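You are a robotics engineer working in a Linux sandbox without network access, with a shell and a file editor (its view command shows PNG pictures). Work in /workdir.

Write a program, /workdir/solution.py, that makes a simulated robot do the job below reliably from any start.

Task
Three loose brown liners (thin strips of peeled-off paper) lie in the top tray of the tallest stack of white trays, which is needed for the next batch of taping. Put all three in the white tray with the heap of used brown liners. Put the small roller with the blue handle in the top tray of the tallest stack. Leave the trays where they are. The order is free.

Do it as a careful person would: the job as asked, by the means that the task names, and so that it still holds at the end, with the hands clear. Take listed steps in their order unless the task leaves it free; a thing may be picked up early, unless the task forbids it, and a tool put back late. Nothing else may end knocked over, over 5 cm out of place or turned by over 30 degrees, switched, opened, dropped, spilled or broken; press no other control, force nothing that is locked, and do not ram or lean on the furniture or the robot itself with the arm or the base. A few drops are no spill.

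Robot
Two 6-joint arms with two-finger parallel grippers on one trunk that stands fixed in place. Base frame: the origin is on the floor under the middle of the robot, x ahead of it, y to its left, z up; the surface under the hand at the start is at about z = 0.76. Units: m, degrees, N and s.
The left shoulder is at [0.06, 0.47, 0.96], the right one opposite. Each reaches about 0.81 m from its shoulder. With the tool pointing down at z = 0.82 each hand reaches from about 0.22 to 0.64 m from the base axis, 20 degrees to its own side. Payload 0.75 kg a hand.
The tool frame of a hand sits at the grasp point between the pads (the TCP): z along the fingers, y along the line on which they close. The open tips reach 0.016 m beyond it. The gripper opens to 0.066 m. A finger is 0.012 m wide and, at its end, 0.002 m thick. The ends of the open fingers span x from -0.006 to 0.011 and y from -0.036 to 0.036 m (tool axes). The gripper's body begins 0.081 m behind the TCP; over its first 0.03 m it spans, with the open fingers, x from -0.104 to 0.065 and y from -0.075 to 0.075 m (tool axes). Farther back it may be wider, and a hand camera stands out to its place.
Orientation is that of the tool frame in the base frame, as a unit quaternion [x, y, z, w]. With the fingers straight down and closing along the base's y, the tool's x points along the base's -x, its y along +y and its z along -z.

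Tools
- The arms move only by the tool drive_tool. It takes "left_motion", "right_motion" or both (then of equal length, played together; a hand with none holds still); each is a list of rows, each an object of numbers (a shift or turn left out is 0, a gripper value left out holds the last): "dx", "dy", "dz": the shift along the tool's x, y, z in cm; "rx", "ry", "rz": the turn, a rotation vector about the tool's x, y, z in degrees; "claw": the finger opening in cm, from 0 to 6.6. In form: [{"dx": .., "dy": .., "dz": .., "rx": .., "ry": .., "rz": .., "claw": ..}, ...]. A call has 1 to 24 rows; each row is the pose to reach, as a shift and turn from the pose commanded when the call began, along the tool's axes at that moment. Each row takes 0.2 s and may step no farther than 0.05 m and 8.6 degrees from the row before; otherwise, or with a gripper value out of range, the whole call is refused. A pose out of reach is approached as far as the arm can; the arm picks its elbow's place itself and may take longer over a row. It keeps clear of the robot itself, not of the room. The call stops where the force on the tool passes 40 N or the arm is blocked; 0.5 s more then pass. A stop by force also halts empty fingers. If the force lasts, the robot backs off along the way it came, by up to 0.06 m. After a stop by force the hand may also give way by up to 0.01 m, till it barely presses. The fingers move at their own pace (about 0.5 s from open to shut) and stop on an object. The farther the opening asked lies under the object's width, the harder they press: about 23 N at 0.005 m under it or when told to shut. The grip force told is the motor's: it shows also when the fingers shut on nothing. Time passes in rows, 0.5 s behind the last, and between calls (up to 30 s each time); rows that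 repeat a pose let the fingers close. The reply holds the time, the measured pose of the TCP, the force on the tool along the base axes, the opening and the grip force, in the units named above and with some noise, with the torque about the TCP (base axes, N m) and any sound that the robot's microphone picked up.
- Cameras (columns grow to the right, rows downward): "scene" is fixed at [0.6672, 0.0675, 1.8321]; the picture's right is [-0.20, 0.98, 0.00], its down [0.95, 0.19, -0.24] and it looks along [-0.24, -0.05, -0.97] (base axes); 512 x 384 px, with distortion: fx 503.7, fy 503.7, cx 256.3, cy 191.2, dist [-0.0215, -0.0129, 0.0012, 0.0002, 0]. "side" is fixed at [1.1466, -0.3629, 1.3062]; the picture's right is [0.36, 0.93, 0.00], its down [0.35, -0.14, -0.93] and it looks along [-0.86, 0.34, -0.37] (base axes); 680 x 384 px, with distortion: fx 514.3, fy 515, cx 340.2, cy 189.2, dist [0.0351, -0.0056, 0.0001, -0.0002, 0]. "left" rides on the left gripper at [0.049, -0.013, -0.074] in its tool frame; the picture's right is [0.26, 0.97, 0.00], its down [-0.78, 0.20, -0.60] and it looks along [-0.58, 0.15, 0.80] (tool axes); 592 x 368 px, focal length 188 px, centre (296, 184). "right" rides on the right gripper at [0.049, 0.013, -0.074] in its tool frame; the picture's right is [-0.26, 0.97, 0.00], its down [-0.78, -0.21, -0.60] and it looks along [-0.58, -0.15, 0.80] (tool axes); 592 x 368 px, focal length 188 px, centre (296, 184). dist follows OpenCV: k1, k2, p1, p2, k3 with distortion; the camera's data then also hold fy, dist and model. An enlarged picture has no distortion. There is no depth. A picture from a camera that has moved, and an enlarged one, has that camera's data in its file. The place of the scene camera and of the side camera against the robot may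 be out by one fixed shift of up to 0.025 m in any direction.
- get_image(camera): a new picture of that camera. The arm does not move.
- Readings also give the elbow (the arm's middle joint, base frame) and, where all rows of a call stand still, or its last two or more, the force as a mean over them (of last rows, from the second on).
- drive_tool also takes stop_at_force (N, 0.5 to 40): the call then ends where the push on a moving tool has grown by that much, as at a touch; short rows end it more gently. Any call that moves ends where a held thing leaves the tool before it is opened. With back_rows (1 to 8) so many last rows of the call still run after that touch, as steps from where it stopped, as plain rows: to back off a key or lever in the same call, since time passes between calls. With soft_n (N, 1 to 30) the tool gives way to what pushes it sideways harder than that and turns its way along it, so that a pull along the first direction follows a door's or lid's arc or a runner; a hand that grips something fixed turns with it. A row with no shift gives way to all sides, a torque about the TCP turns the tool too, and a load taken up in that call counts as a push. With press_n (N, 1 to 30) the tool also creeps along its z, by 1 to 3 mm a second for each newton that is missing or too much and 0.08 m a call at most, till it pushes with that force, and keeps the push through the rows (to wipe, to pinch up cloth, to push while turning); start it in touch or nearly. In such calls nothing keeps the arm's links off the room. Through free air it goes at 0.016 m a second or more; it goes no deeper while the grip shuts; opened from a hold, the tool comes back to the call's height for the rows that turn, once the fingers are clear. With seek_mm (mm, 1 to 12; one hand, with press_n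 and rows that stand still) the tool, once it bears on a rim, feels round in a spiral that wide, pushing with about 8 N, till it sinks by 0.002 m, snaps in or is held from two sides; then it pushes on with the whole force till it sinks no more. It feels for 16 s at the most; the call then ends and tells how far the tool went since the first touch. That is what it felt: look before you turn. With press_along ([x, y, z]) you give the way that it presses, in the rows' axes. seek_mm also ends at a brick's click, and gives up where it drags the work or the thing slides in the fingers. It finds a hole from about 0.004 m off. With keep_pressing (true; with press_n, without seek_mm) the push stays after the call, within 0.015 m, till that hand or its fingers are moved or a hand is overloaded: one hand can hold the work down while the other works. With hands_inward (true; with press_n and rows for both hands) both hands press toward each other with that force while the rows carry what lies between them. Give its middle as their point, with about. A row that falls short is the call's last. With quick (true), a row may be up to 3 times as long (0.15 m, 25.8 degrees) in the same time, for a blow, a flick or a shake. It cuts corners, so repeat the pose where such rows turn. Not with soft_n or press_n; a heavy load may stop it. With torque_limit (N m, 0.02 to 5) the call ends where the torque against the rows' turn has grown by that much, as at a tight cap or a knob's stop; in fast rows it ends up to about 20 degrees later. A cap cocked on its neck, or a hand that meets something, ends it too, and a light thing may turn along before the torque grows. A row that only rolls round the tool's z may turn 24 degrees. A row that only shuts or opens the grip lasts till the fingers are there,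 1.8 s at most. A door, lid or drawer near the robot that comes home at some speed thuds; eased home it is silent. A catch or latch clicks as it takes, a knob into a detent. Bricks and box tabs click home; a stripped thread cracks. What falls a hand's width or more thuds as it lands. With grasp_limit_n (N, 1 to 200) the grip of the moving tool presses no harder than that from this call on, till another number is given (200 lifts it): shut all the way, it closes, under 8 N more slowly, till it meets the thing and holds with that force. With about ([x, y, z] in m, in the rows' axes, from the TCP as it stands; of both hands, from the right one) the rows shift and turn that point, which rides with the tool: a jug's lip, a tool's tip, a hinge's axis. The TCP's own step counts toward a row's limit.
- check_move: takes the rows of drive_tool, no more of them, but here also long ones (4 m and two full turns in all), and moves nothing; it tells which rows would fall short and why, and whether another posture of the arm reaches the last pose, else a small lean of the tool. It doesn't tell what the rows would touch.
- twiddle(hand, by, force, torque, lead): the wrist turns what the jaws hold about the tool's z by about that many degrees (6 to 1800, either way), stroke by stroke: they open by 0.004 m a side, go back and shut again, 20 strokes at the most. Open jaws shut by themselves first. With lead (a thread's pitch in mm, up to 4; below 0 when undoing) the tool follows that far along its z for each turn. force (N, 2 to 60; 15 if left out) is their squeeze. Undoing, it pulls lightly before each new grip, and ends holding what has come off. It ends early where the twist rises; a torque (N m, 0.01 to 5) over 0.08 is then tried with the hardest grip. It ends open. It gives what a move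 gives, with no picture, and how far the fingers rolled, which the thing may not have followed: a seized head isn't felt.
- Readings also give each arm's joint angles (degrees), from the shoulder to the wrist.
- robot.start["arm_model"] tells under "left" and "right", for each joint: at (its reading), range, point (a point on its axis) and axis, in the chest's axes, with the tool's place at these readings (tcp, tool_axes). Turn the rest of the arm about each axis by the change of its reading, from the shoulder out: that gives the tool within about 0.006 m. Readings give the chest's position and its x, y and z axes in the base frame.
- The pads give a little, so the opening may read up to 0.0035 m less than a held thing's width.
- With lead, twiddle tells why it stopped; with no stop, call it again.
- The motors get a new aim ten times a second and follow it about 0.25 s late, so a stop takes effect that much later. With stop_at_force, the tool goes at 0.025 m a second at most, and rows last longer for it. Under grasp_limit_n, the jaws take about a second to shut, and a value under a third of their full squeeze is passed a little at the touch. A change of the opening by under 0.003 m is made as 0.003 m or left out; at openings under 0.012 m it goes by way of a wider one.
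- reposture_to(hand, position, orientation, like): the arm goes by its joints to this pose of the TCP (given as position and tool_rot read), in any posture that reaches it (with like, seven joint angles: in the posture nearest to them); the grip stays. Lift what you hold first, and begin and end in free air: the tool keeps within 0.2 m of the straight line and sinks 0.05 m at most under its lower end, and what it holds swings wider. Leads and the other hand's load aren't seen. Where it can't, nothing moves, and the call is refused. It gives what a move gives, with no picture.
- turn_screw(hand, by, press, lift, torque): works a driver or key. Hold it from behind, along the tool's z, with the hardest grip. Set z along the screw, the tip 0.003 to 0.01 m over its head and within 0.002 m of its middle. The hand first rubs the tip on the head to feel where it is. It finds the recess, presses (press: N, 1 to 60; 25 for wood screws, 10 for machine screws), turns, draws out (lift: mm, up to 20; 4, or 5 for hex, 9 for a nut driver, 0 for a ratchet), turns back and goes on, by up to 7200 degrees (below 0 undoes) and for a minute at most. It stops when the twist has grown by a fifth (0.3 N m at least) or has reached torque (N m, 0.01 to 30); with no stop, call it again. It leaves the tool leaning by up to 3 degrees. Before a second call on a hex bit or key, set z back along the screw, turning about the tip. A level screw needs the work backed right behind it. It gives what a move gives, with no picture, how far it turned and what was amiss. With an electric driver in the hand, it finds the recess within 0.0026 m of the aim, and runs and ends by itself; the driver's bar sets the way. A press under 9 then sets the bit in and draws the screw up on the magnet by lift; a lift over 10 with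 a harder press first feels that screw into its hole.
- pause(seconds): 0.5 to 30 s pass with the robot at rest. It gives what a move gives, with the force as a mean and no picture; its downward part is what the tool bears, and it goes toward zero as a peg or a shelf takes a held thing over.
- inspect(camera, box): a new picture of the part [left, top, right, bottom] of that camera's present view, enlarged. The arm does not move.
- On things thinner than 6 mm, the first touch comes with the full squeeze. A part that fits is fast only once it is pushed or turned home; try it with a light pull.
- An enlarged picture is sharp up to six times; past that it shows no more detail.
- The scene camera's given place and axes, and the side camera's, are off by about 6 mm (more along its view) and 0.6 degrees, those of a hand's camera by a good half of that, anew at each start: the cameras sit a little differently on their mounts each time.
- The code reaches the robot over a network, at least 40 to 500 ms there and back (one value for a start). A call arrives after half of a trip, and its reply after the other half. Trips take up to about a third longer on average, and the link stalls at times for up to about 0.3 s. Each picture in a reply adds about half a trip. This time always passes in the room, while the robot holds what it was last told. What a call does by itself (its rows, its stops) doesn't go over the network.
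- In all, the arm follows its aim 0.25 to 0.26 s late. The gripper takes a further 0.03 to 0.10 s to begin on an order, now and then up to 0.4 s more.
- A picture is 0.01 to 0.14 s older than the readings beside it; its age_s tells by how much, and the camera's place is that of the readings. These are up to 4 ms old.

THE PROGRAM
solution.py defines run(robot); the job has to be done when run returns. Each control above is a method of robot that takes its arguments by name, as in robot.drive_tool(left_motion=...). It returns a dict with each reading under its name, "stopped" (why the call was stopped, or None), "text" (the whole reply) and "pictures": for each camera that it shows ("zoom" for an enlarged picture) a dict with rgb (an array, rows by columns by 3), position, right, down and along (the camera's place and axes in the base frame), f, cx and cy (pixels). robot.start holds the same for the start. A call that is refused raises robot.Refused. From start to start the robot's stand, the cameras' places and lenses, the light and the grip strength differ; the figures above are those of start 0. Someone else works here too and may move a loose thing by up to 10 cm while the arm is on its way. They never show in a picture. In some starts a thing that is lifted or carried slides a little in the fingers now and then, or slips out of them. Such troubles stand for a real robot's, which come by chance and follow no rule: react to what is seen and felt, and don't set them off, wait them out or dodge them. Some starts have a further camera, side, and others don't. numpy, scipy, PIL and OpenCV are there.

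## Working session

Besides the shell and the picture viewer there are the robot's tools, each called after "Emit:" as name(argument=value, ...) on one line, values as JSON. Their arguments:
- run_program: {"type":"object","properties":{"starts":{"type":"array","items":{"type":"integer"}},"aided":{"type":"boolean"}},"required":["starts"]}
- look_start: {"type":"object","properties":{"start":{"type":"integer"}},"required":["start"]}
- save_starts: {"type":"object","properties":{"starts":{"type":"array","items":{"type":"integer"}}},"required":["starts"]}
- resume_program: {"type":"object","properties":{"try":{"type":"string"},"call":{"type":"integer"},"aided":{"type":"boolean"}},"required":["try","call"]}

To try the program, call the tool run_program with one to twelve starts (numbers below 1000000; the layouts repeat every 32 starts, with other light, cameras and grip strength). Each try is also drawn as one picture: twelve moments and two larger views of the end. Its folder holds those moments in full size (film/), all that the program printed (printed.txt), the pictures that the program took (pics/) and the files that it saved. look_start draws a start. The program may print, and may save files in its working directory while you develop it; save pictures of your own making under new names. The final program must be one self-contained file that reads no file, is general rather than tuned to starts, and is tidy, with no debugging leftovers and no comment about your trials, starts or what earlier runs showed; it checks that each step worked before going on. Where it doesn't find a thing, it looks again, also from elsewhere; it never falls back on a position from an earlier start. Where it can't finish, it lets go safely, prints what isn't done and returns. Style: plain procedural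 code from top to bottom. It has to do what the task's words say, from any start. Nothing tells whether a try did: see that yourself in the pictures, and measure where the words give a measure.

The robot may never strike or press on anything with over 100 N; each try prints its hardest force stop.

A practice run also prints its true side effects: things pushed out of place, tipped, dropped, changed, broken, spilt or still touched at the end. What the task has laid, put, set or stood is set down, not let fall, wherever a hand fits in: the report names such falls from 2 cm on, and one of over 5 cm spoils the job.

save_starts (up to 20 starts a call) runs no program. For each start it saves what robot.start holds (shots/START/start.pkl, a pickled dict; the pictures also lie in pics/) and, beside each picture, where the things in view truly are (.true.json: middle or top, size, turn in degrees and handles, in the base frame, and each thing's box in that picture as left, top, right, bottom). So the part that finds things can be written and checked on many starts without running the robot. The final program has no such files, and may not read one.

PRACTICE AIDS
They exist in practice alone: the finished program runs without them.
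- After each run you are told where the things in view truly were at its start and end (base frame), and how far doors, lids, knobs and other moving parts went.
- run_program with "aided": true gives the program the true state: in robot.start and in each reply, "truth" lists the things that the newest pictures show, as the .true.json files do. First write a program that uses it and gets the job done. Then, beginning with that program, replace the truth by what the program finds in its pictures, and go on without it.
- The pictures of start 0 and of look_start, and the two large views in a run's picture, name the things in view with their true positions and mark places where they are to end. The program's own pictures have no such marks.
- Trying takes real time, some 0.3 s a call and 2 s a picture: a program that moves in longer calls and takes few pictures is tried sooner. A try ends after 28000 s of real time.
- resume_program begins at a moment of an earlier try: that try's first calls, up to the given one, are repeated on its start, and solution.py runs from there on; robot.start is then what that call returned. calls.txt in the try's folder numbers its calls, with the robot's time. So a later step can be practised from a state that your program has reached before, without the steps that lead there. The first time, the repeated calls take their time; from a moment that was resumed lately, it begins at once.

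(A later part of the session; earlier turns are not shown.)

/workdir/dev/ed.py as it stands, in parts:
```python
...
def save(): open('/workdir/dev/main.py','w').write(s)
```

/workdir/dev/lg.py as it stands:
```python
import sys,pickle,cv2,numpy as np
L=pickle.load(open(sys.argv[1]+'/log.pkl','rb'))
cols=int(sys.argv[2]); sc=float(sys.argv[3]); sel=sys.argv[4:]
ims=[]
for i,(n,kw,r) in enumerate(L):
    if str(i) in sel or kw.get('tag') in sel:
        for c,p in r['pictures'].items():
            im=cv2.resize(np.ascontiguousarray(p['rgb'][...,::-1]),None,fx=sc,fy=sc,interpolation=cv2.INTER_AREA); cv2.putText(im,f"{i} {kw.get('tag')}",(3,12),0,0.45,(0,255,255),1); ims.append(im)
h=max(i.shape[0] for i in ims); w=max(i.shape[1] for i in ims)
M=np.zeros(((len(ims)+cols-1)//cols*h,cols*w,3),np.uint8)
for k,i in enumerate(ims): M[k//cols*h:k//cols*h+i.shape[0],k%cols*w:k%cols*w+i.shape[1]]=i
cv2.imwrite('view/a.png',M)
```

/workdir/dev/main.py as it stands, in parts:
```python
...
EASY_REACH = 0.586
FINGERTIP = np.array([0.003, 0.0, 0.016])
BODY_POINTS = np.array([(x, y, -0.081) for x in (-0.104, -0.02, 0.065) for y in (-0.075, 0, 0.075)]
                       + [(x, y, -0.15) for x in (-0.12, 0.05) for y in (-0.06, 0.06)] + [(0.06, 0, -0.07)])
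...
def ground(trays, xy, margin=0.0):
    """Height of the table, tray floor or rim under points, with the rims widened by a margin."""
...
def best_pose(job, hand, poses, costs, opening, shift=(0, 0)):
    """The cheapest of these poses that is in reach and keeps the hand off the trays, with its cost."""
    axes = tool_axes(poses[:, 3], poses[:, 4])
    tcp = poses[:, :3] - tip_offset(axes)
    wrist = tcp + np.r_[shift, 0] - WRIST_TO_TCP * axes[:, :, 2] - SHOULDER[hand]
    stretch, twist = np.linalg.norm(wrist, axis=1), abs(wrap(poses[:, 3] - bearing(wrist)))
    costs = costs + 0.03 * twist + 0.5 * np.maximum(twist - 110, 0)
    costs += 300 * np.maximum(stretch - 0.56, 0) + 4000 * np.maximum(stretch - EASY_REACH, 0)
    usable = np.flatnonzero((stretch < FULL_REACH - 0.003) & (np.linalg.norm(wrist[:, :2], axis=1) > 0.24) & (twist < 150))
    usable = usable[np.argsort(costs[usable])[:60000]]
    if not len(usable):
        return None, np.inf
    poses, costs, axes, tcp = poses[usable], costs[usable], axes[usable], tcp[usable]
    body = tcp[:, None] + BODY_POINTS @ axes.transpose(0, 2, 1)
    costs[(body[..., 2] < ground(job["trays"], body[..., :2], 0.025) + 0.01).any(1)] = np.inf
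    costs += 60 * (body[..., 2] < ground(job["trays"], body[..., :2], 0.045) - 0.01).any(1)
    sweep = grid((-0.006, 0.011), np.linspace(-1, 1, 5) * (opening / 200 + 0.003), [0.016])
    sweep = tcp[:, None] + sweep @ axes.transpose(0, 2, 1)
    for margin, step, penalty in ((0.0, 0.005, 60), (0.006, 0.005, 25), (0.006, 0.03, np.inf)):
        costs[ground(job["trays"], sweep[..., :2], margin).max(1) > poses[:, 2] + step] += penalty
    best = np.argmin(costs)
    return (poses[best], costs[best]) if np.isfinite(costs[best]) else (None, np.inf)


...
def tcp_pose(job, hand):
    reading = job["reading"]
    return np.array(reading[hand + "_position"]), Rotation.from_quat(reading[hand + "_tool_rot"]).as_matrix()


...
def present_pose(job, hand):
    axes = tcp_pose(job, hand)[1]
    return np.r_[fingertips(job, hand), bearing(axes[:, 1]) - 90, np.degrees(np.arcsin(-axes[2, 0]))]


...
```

View /workdir/runs/018_start7/film.png

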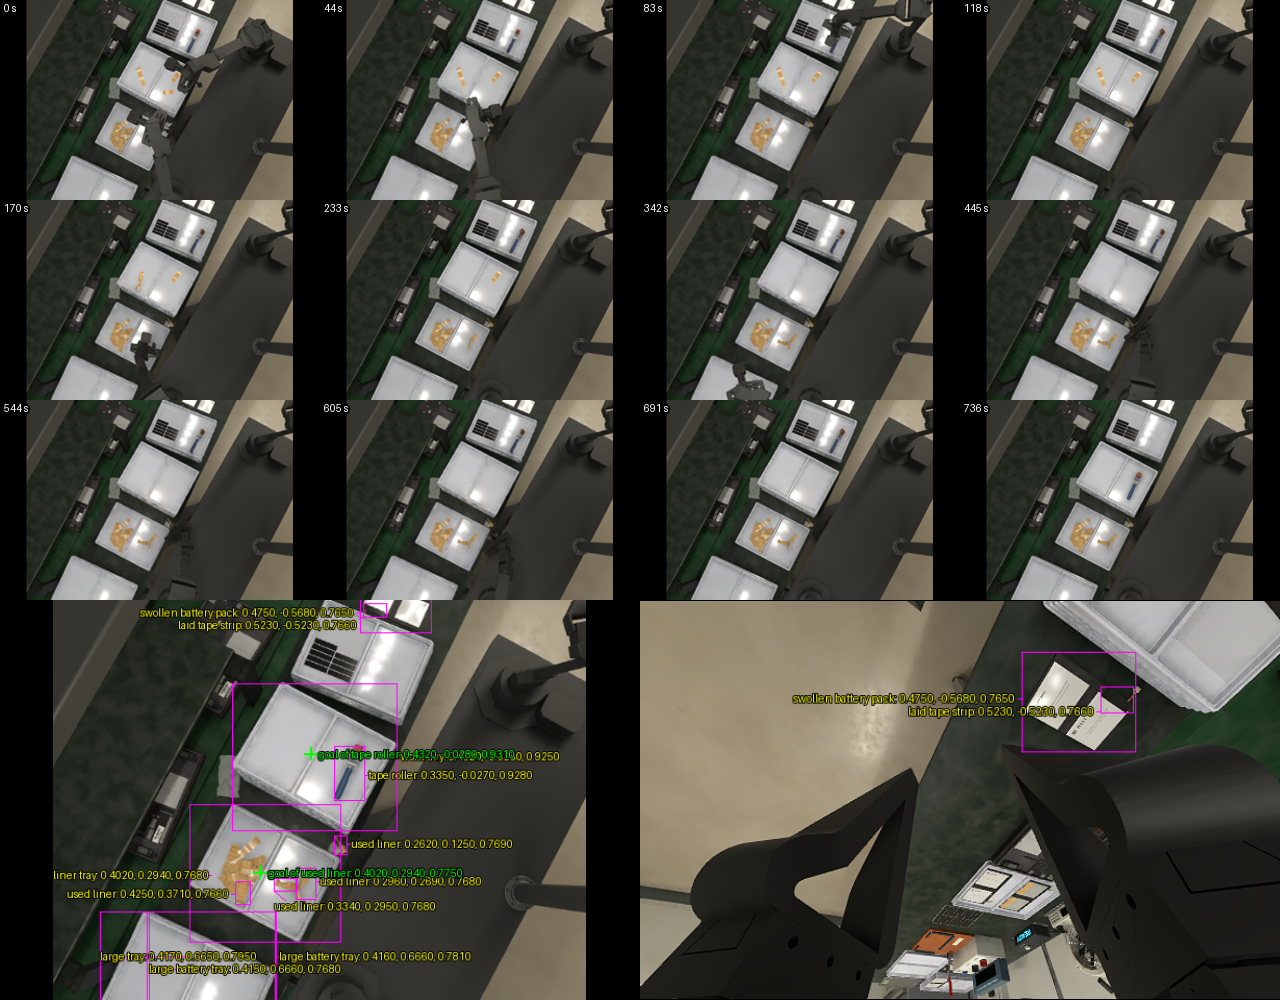

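```bash
cd /workdir && python - <<'E'
import pickle
L=pickle.load(open('runs/018_start7/log.pkl','rb'))
for i in range(106,126):
    n,k,r=L[i]; print(i,n,list(r['pictures']),r['left_position'],r['left_contact_force'],r['left_joint angles'] if 'left_joint angles' in r else '')
E
python dev/lg.py runs/018_start7 2 0.9 111 116 121 124
```

```text
Traceback (most recent call last):
  File "<stdin>", line 4, in <module>
KeyError: 'left_position'
```

```bash
cd /workdir && python - <<'E'
import pickle
L=pickle.load(open('runs/018_start7/log.pkl','rb'))
for i in range(106,126):
    n,k,r=L[i]; print(i,n,list(r['pictures']),r.get('left_position'),r.get('left_contact_force'),r.get('left_joint angles'))
E

```

```text
106 inspect ['zoom'] None None None
107 inspect ['zoom'] None None None
108 drive_tool [] [0.3617, 0.3731, 1.0402] [1.6, -0.2, 7.4] [32.5, -15.1, 0.0, 113.7, -24.9, 73.4, -82.5]
109 drive_tool [] [0.2267, 0.1485, 1.0158] [1.9, -3.7, 7.2] [74.6, -13.6, 0.0, 119.4, -28.3, 52.7, -125.8]
110 drive_tool [] [0.2227, 0.1411, 0.8539] [1.4, -3.1, 5.0] [74.9, 5.3, 0.0, 135.5, -60.5, 24.4, -86.2]
111 get_image ['left'] None None None
112 drive_tool [] [0.2289, 0.1352, 0.8162] [-4.5, 10.4, 5.9] [73.8, 13.2, 0.0, 134.6, -73.8, 21.1, -73.5]
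113 drive_tool [] [0.2339, 0.1282, 0.8108] [-4.4, 9.6, 6.0] [73.3, 15.1, 0.0, 133.1, -76.2, 20.6, -70.2]
114 get_image ['left'] None None None
115 drive_tool [] [0.2341, 0.128, 0.8106] [-5.7, 10.0, 6.2] [73.2, 15.2, 0.0, 133.1, -76.4, 20.5, -70.1]
116 drive_tool [] [0.2341, 0.128, 0.8106] [-4.8, 11.0, 5.4] [73.2, 15.2, 0.0, 133.1, -76.4, 20.5, -70.1]
117 drive_tool [] [0.2341, 0.128, 0.8106] [-5.6, 10.0, 5.7] [73.2, 15.2, 0.0, 133.1, -76.4, 20.5, -70.1]
118 drive_tool [] [0.2341, 0.128, 0.8106] [-6.0, 10.9, 6.9] [73.2, 15.2, 0.0, 133.1, -76.4, 20.5, -70.1]
119 drive_tool [] [0.2341, 0.1279, 0.8106] [-5.1, 10.6, 5.7] [73.2, 15.2, 0.0, 133.1, -76.4, 20.5, -70.1]
120 drive_tool [] [0.235, 0.1279, 0.81] [-4.5, 9.2, 6.0] [73.1, 15.3, 0.0, 133.1, -77.0, 20.4, -69.6]
121 get_image ['left'] None None None
122 drive_tool [] [0.2355, 0.1263, 0.8107] [-1.3, 6.7, 5.2] [73.1, 15.4, 0.0, 132.8, -76.5, 20.4, -70.1]
123 drive_tool [] [0.2155, 0.1816, 0.8803] [5.8, -11.4, -4.9] [73.9, -5.7, 0.0, 141.7, -50.4, 26.8, -97.9]
124 get_image ['left'] None None None
125 drive_tool [] [0.233, 0.133, 0.8424] [-4.2, 10.1, 5.0] [73.3, 8.8, 0.0, 133.4, -61.8, 23.0, -85.8]
```

View /workdir/view/a.png

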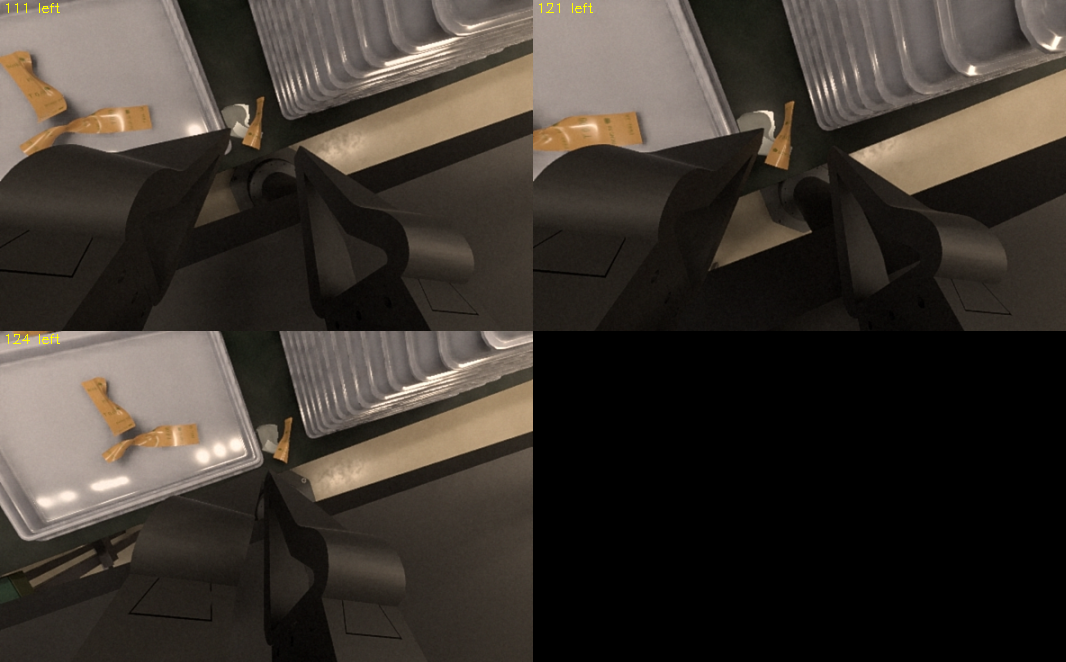

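```bash
cd /workdir && python - <<'E'
import pickle,sys,numpy as np
sys.path.insert(0,'dev'); from main import *
np.set_printoptions(precision=3,suppress=True)
L=pickle.load(open('runs/018_start7/log.pkl','rb'))
r=L[117][2]; print(r['text'][:900])
job={'reading':r}; tcp,ax=tcp_pose(job,'left'); print(tcp+BODY_POINTS@ax.T)
print(L[115][1]); print(L[113][2]['text'][:400])
# plate edge from two hand pictures
def ray(p,u,v): return p['along']+p['right']*(u-p['cx'])/p['f']+p['down']*(v-p['cy'])/p['f']
p1=L[111][2]['pictures']['left']; p2=L[124][2]['pictures']['left']; p3=L[121][2]['pictures']['left']
for p,pts in((p1,[(200/.9,225/.9),(530/.9,112/.9)]),(p3,[((715-533)/.9,268/.9),(530/.9,127/.9)]),(p2,[(320/.9,(500-331)/.9),(530/.9,(440-331)/.9)])):
    p={k:np.array(v) for k,v in p.items()}
    for z in (0.8,0.84,0.88):
        print(z,[p['position']+ray(p,*q)*(z-p['position'][2])/ray(p,*q)[2] for q in pts])
E
python - <<'E'
import cv2,numpy as np
a=cv2.imread('/workdir/start0/pics/000_side.png'); b=cv2.imread('/workdir/shots/7/pics/000_scene.png') 
import glob; print(glob.glob('/workdir/shots/7/pics/*'))
E
```

```text
t: 310.0
left_position: [0.2341, 0.128, 0.8106]
left_tool_rot: [0.917, -0.281, 0.27, 0.083]
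left_contact_force: [-5.6, 10.0, 5.7]
left_torque: [0.17, -0.18, 0.25]
left_finger_gap: 0.042
left_grasp_force: 0.0
left_joint angles: [73.2, 15.2, 0.0, 133.1, -76.4, 20.5, -70.1]
left_elbow: [0.0989, 0.34, 1.2339]
left hand out of reach, approached as far as the arm can: row 1 (row 1: the arm would meet the robot's body; short by 0.01 m and 0.0 degrees)
right_position: [0.2599, -0.6631, 1.0682]
right_tool_rot: [0.377, 0.926, 0.006, -0.009]
right_contact_force: [2.0, -3.1, 3.3]
right_torque: [0.2, 0.09, 0.03]
right_finger_gap: 0.0659
right_grasp_force: 0.1
right_joint angles: [-44.2, -14.6, 0.0, 104.1, 0.3, 91.8, 0.0]
right_elbow: [0.047, -0.458, 1.265]
left joints allow a turn about the tool's z of: [0.0, -50.0]
chest position: [-0.0001, -0.0002, 0.9602]
chest axes: [[1.0, 0.0, 0.0], [0.0, 1.0, 0
[[0.167 0.264 0.822]
 [0.125 0.202 0.822]
 [0.083 0.139 0.822]
 [0.226 0.224 0.868]
 [0.184 0.162 0.868]
 [0.142 0.1   0.868]
 [0.285 0.184 0.914]
 [0.243 0.122 0.914]
 [0.201 0.06  0.914]
 [0.117 0.28  0.872]
 [0.05  0.18  0.872]
 [0.235 0.2   0.964]
 [0.168 0.1   0.964]
 [0.244 0.121 0.902]]
{'left_motion': [{'dx': 0.09956185432362145, 'dy': -0.11359218379157165, 'dz': 1.0926893298721116, 'rx': 0.07033683050548607, 'ry': 0.2727869976900583, 'rz': 0.2693448897626362}], 'tag': ''}
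t: 307.3
left_position: [0.2339, 0.1282, 0.8108]
left_tool_rot: [0.918, -0.28, 0.269, 0.084]
left_contact_force: [-4.4, 9.6, 6.0]
left_torque: [0.15, -0.2, 0.26]
left_finger_gap: 0.042
left_grasp_force: 0.1
left_joint angles: [73.3, 15.1, 0.0, 133.1, -76.2, 20.6, -70.2]
left_elbow: [0.0989, 0.34, 1.2339]
right_position: [0.2599, -0.6631, 1.0682]
right_tool_rot: [0.377, 0.926, 0.006, -0.009]
right_
0.8 [array([0.189, 0.206, 0.8  ]), array([ 0.157, -0.148,  0.8  ])]
0.84 [array([0.2  , 0.191, 0.84 ]), array([ 0.178, -0.064,  0.84 ])]
0.88 [array([0.212, 0.175, 0.88 ]), array([0.198, 0.02 , 0.88 ])]
0.8 [array([0.193, 0.196, 0.8  ]), array([ 0.182, -0.069,  0.8  ])]
0.84 [array([0.213, 0.173, 0.84 ]), array([0.206, 0.014, 0.84 ])]
0.88 [array([0.233, 0.15 , 0.88 ]), array([0.231, 0.097, 0.88 ])]
0.8 [array([0.176, 0.123, 0.8  ]), array([ 0.142, -0.161,  0.8  ])]
0.84 [array([0.187, 0.139, 0.84 ]), array([ 0.161, -0.078,  0.84 ])]
0.88 [array([0.198, 0.155, 0.88 ]), array([0.18 , 0.005, 0.88 ])]
['/workdir/shots/7/pics/000_scene.png', '/workdir/shots/7/pics/000_left.json', '/workdir/shots/7/pics/000_left.png', '/workdir/shots/7/pics/000_side.true.json', '/workdir/shots/7/pics/000_scene.json', '/workdir/shots/7/pics/000_scene.true.json', '/workdir/shots/7/pics/000_right.true.json', '/workdir/shots/7/pics/000_right.png', '/workdir/shots/7/pics/000_left.true.json', '/workdir/shots/7/pics/000_side.json', '/workdir/shots/7/pics/000_right.json', '/workdir/shots/7/pics/000_side.png']
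```

```bash
cd /workdir && python - <<'E'
import pickle,sys,numpy as np,glob,collections,re
L=pickle.load(open('runs/017_start3/log.pkl','rb'))
for i in range(196,212):
    n,k,r=L[i]; print(i,n,r.get('right_position'),r.get('right_contact_force'),[l[60:160] for l in r['text'].split('\n') if 'out of reach' in l])
for d in sorted(glob.glob('runs/009*')+glob.glob('runs/01*')):
    try: L=pickle.load(open(d+'/log.pkl','rb'))
    except Exception as e: continue
    c=collections.Counter()
    for n,k,r in L:
        for l in r['text'].split('\n'):
            if 'out of reach' in l:
                m=re.search(r'\(row \d+: ([^;]*);',l); c[m.group(1)[:50] if m else l[:90]]+=1
    print(d,dict(c))
E
```

```text
196 get_image None None []
197 drive_tool [0.2138, -0.1619, 1.0195] [2.4, 14.4, 0.8] []
198 drive_tool [0.2127, -0.1624, 0.8395] [1.0, 3.1, 5.5] []
199 drive_tool [0.2118, -0.1623, 0.8376] [0.4, 3.0, 6.5] ["ow 1 (row 1: the arm would meet the robot's body; short by 0.009 m and 1.0 degrees)"]
200 drive_tool [0.2117, -0.1623, 0.8375] [1.6, 2.3, 5.7] ["ow 1 (row 1: the arm would meet the robot's body; short by 0.008 m and 2.0 degrees)"]
201 drive_tool [0.2117, -0.1623, 0.8375] [1.9, 3.7, 6.9] ["ow 1 (row 1: the arm would meet the robot's body; short by 0.008 m and 2.0 degrees)"]
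202 drive_tool [0.2117, -0.1623, 0.8375] [2.3, 4.1, 5.7] ["ow 1 (row 1: the arm would meet the robot's body; short by 0.008 m and 2.0 degrees)"]
203 drive_tool [0.2128, -0.1618, 0.8365] [-1.5, 2.7, 6.3] ["ow 1 (row 1: the arm would meet the robot's body; short by 0.006 m and 0.0 degrees)"]
204 drive_tool [0.2128, -0.1618, 0.8365] [-0.8, 1.3, 6.5] ["ow 1 (row 1: the arm would meet the robot's body; short by 0.008 m and 0.0 degrees)"]
205 drive_tool [0.2128, -0.1618, 0.8365] [-1.2, 2.1, 6.1] ["ow 1 (row 1: the arm would meet the robot's body; short by 0.008 m and 0.0 degrees)"]
206 drive_tool [0.2128, -0.1618, 0.8365] [-0.8, 2.7, 6.6] ["ow 1 (row 1: the arm would meet the robot's body; short by 0.008 m and 0.0 degrees)"]
207 drive_tool [0.2127, -0.1626, 0.8355] [-0.7, 3.1, 1.5] []
208 drive_tool [0.2128, -0.1628, 0.8354] [-0.7, 2.8, 1.7] []
209 drive_tool [0.1386, -0.1904, 0.8992] [-0.6, 9.4, -7.6] []
210 drive_tool [0.1359, -0.1932, 1.0211] [0.2, 1.9, -8.6] []
211 drive_tool [0.254, -0.6635, 1.0659] [-7.3, 8.5, -8.0] []
runs/009_start0 {}
runs/009_start12 {}
runs/009_start13 {}
runs/010_start10 {}
runs/010_start15 {"the arm can't take that pose from this posture": 7}
runs/010_start5 {"the arm can't take that pose from this posture": 4}
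runs/010_start6 {}
runs/010_start9 {}
runs/011_start1 {}
runs/011_start11 {}
runs/011_start3 {}
runs/011_start7 {}
runs/012_start11 {}
runs/013_start1 {}
runs/014_start11 {}
runs/015_start1 {}
runs/016_start11 {}
runs/017_start3 {"the arm would meet the robot's body": 50}
runs/018_start7 {"the arm would meet the robot's body": 62}
```

```bash
cd /workdir && python - <<'E'
import pickle,sys,numpy as np
sys.path.insert(0,'dev'); from main import *
np.set_printoptions(precision=3,suppress=True,linewidth=200)
for d,h in(('017_start3','right'),('018_start7','left')):
    L=pickle.load(open('runs/'+d+'/log.pkl','rb')); last=None
    for i,(n,k,r) in enumerate(L):
        if "robot's body" in r['text']:
            job={'reading':r}; tcp,ax=tcp_pose(job,h)
            if last is not None and np.linalg.norm(tcp-last)<0.006: continue
            last=tcp; b=tcp+BODY_POINTS@ax.T
            print(d,i,present_pose(job,h),'low',b[np.argsort(b[:,2])[:3]][:,[0,2]].ravel())
E
python - <<'E'
import cv2
a=cv2.imread('/workdir/start0/pics/000_side.png'); cv2.imwrite('/workdir/view/a.png',cv2.resize(a,None,fx=1.5,fy=1.5))
E
```

```text
017_start3 174 [ 0.213 -0.155  0.828 30.245 54.443] low [0.124 0.838 0.152 0.839 0.114 0.84 ]
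017_start3 199 [ 0.221 -0.159  0.819 19.752 48.995] low [0.125 0.838 0.139 0.84  0.114 0.842]
018_start7 112 [   0.238    0.129    0.8   -215.054  -32.512] low [0.078 0.828 0.121 0.829 0.164 0.83 ]
018_start7 115 [   0.243    0.122    0.794 -214.082  -32.821] low [0.167 0.822 0.125 0.822 0.083 0.822]
018_start7 150 [   0.237    0.129    0.8   -209.766  -32.297] low [0.076 0.828 0.113 0.829 0.15  0.83 ]
018_start7 153 [   0.242    0.122    0.795 -209.324  -32.879] low [0.081 0.823 0.118 0.823 0.155 0.823]
018_start7 186 [   0.243    0.133    0.795 -209.32   -32.195] low [0.083 0.823 0.119 0.824 0.156 0.824]
018_start7 189 [   0.249    0.124    0.796 -208.985  -32.765] low [0.161 0.823 0.124 0.824 0.088 0.824]
018_start7 204 [   0.252    0.12     0.798 -208.821  -33.382] low [0.163 0.824 0.127 0.825 0.091 0.825]
018_start7 225 [   0.237    0.128    0.799 -209.723  -32.713] low [0.076 0.827 0.113 0.827 0.151 0.828]
018_start7 228 [   0.244    0.123    0.795 -209.376  -32.708] low [0.083 0.823 0.12  0.823 0.156 0.824]
018_start7 264 [   0.241    0.133    0.796 -209.261  -32.488] low [0.08  0.824 0.117 0.825 0.154 0.826]
018_start7 282 [   0.247    0.124    0.797 -209.647  -33.069] low [0.16  0.824 0.123 0.824 0.086 0.825]
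018_start7 303 [   0.247    0.13     0.794 -209.345  -32.68 ] low [0.086 0.822 0.123 0.822 0.16  0.823]
018_start7 321 [   0.252    0.122    0.796 -209.478  -33.021] low [0.165 0.823 0.128 0.824 0.091 0.824]
018_start7 341 [   0.246    0.132    0.796 -208.906  -32.94 ] low [0.085 0.823 0.121 0.824 0.158 0.824]
018_start7 359 [   0.253    0.123    0.797 -208.492  -33.178] low [0.163 0.824 0.127 0.824 0.092 0.825]
```

View /workdir/view/a.png

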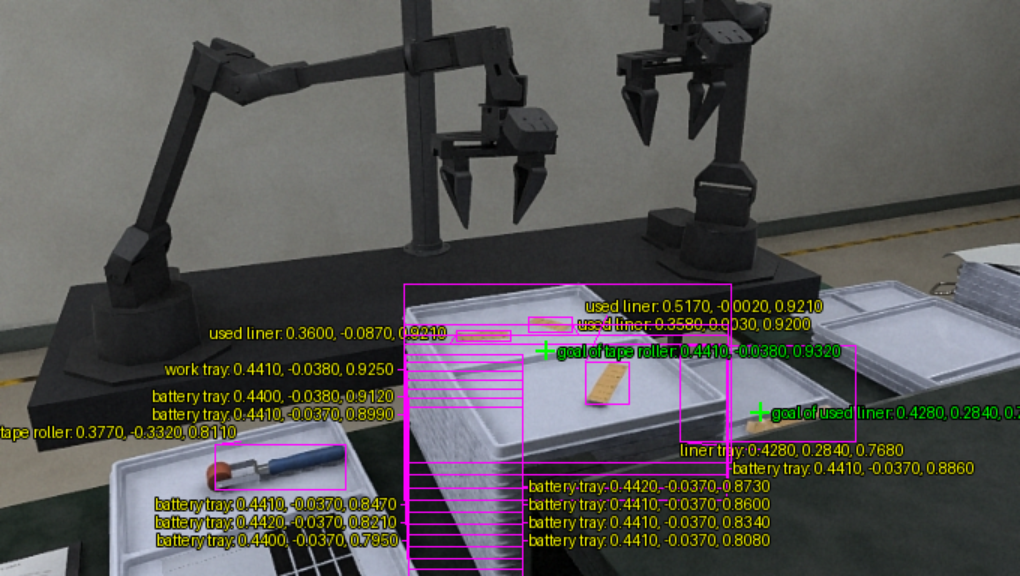

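```bash
cd /workdir && python - <<'E'
import sys; sys.path.insert(0,'dev'); from ed import *
rep('''FINGERTIP = np.array([0.003, 0.0, 0.016])
''','''PLATE_FRONT, PLATE_TOP = 0.19, 0.845  # the space kept free round the plate that the arms stand on
FINGERTIP = np.array([0.003, 0.0, 0.016])
''')
rep('''    costs += 60 * (body[..., 2] < ground(''','''    costs[((body[..., 0] < PLATE_FRONT) & (body[..., 2] < PLATE_TOP)).any(1)] = np.inf
    costs += 60 * (body[..., 2] < ground(''')
save()
E
cp dev/main.py dev/main_v4.py; cat dev/main.py dev/wrap.py > solution.py; python -c "import solution"
```

```text
(no output)
```

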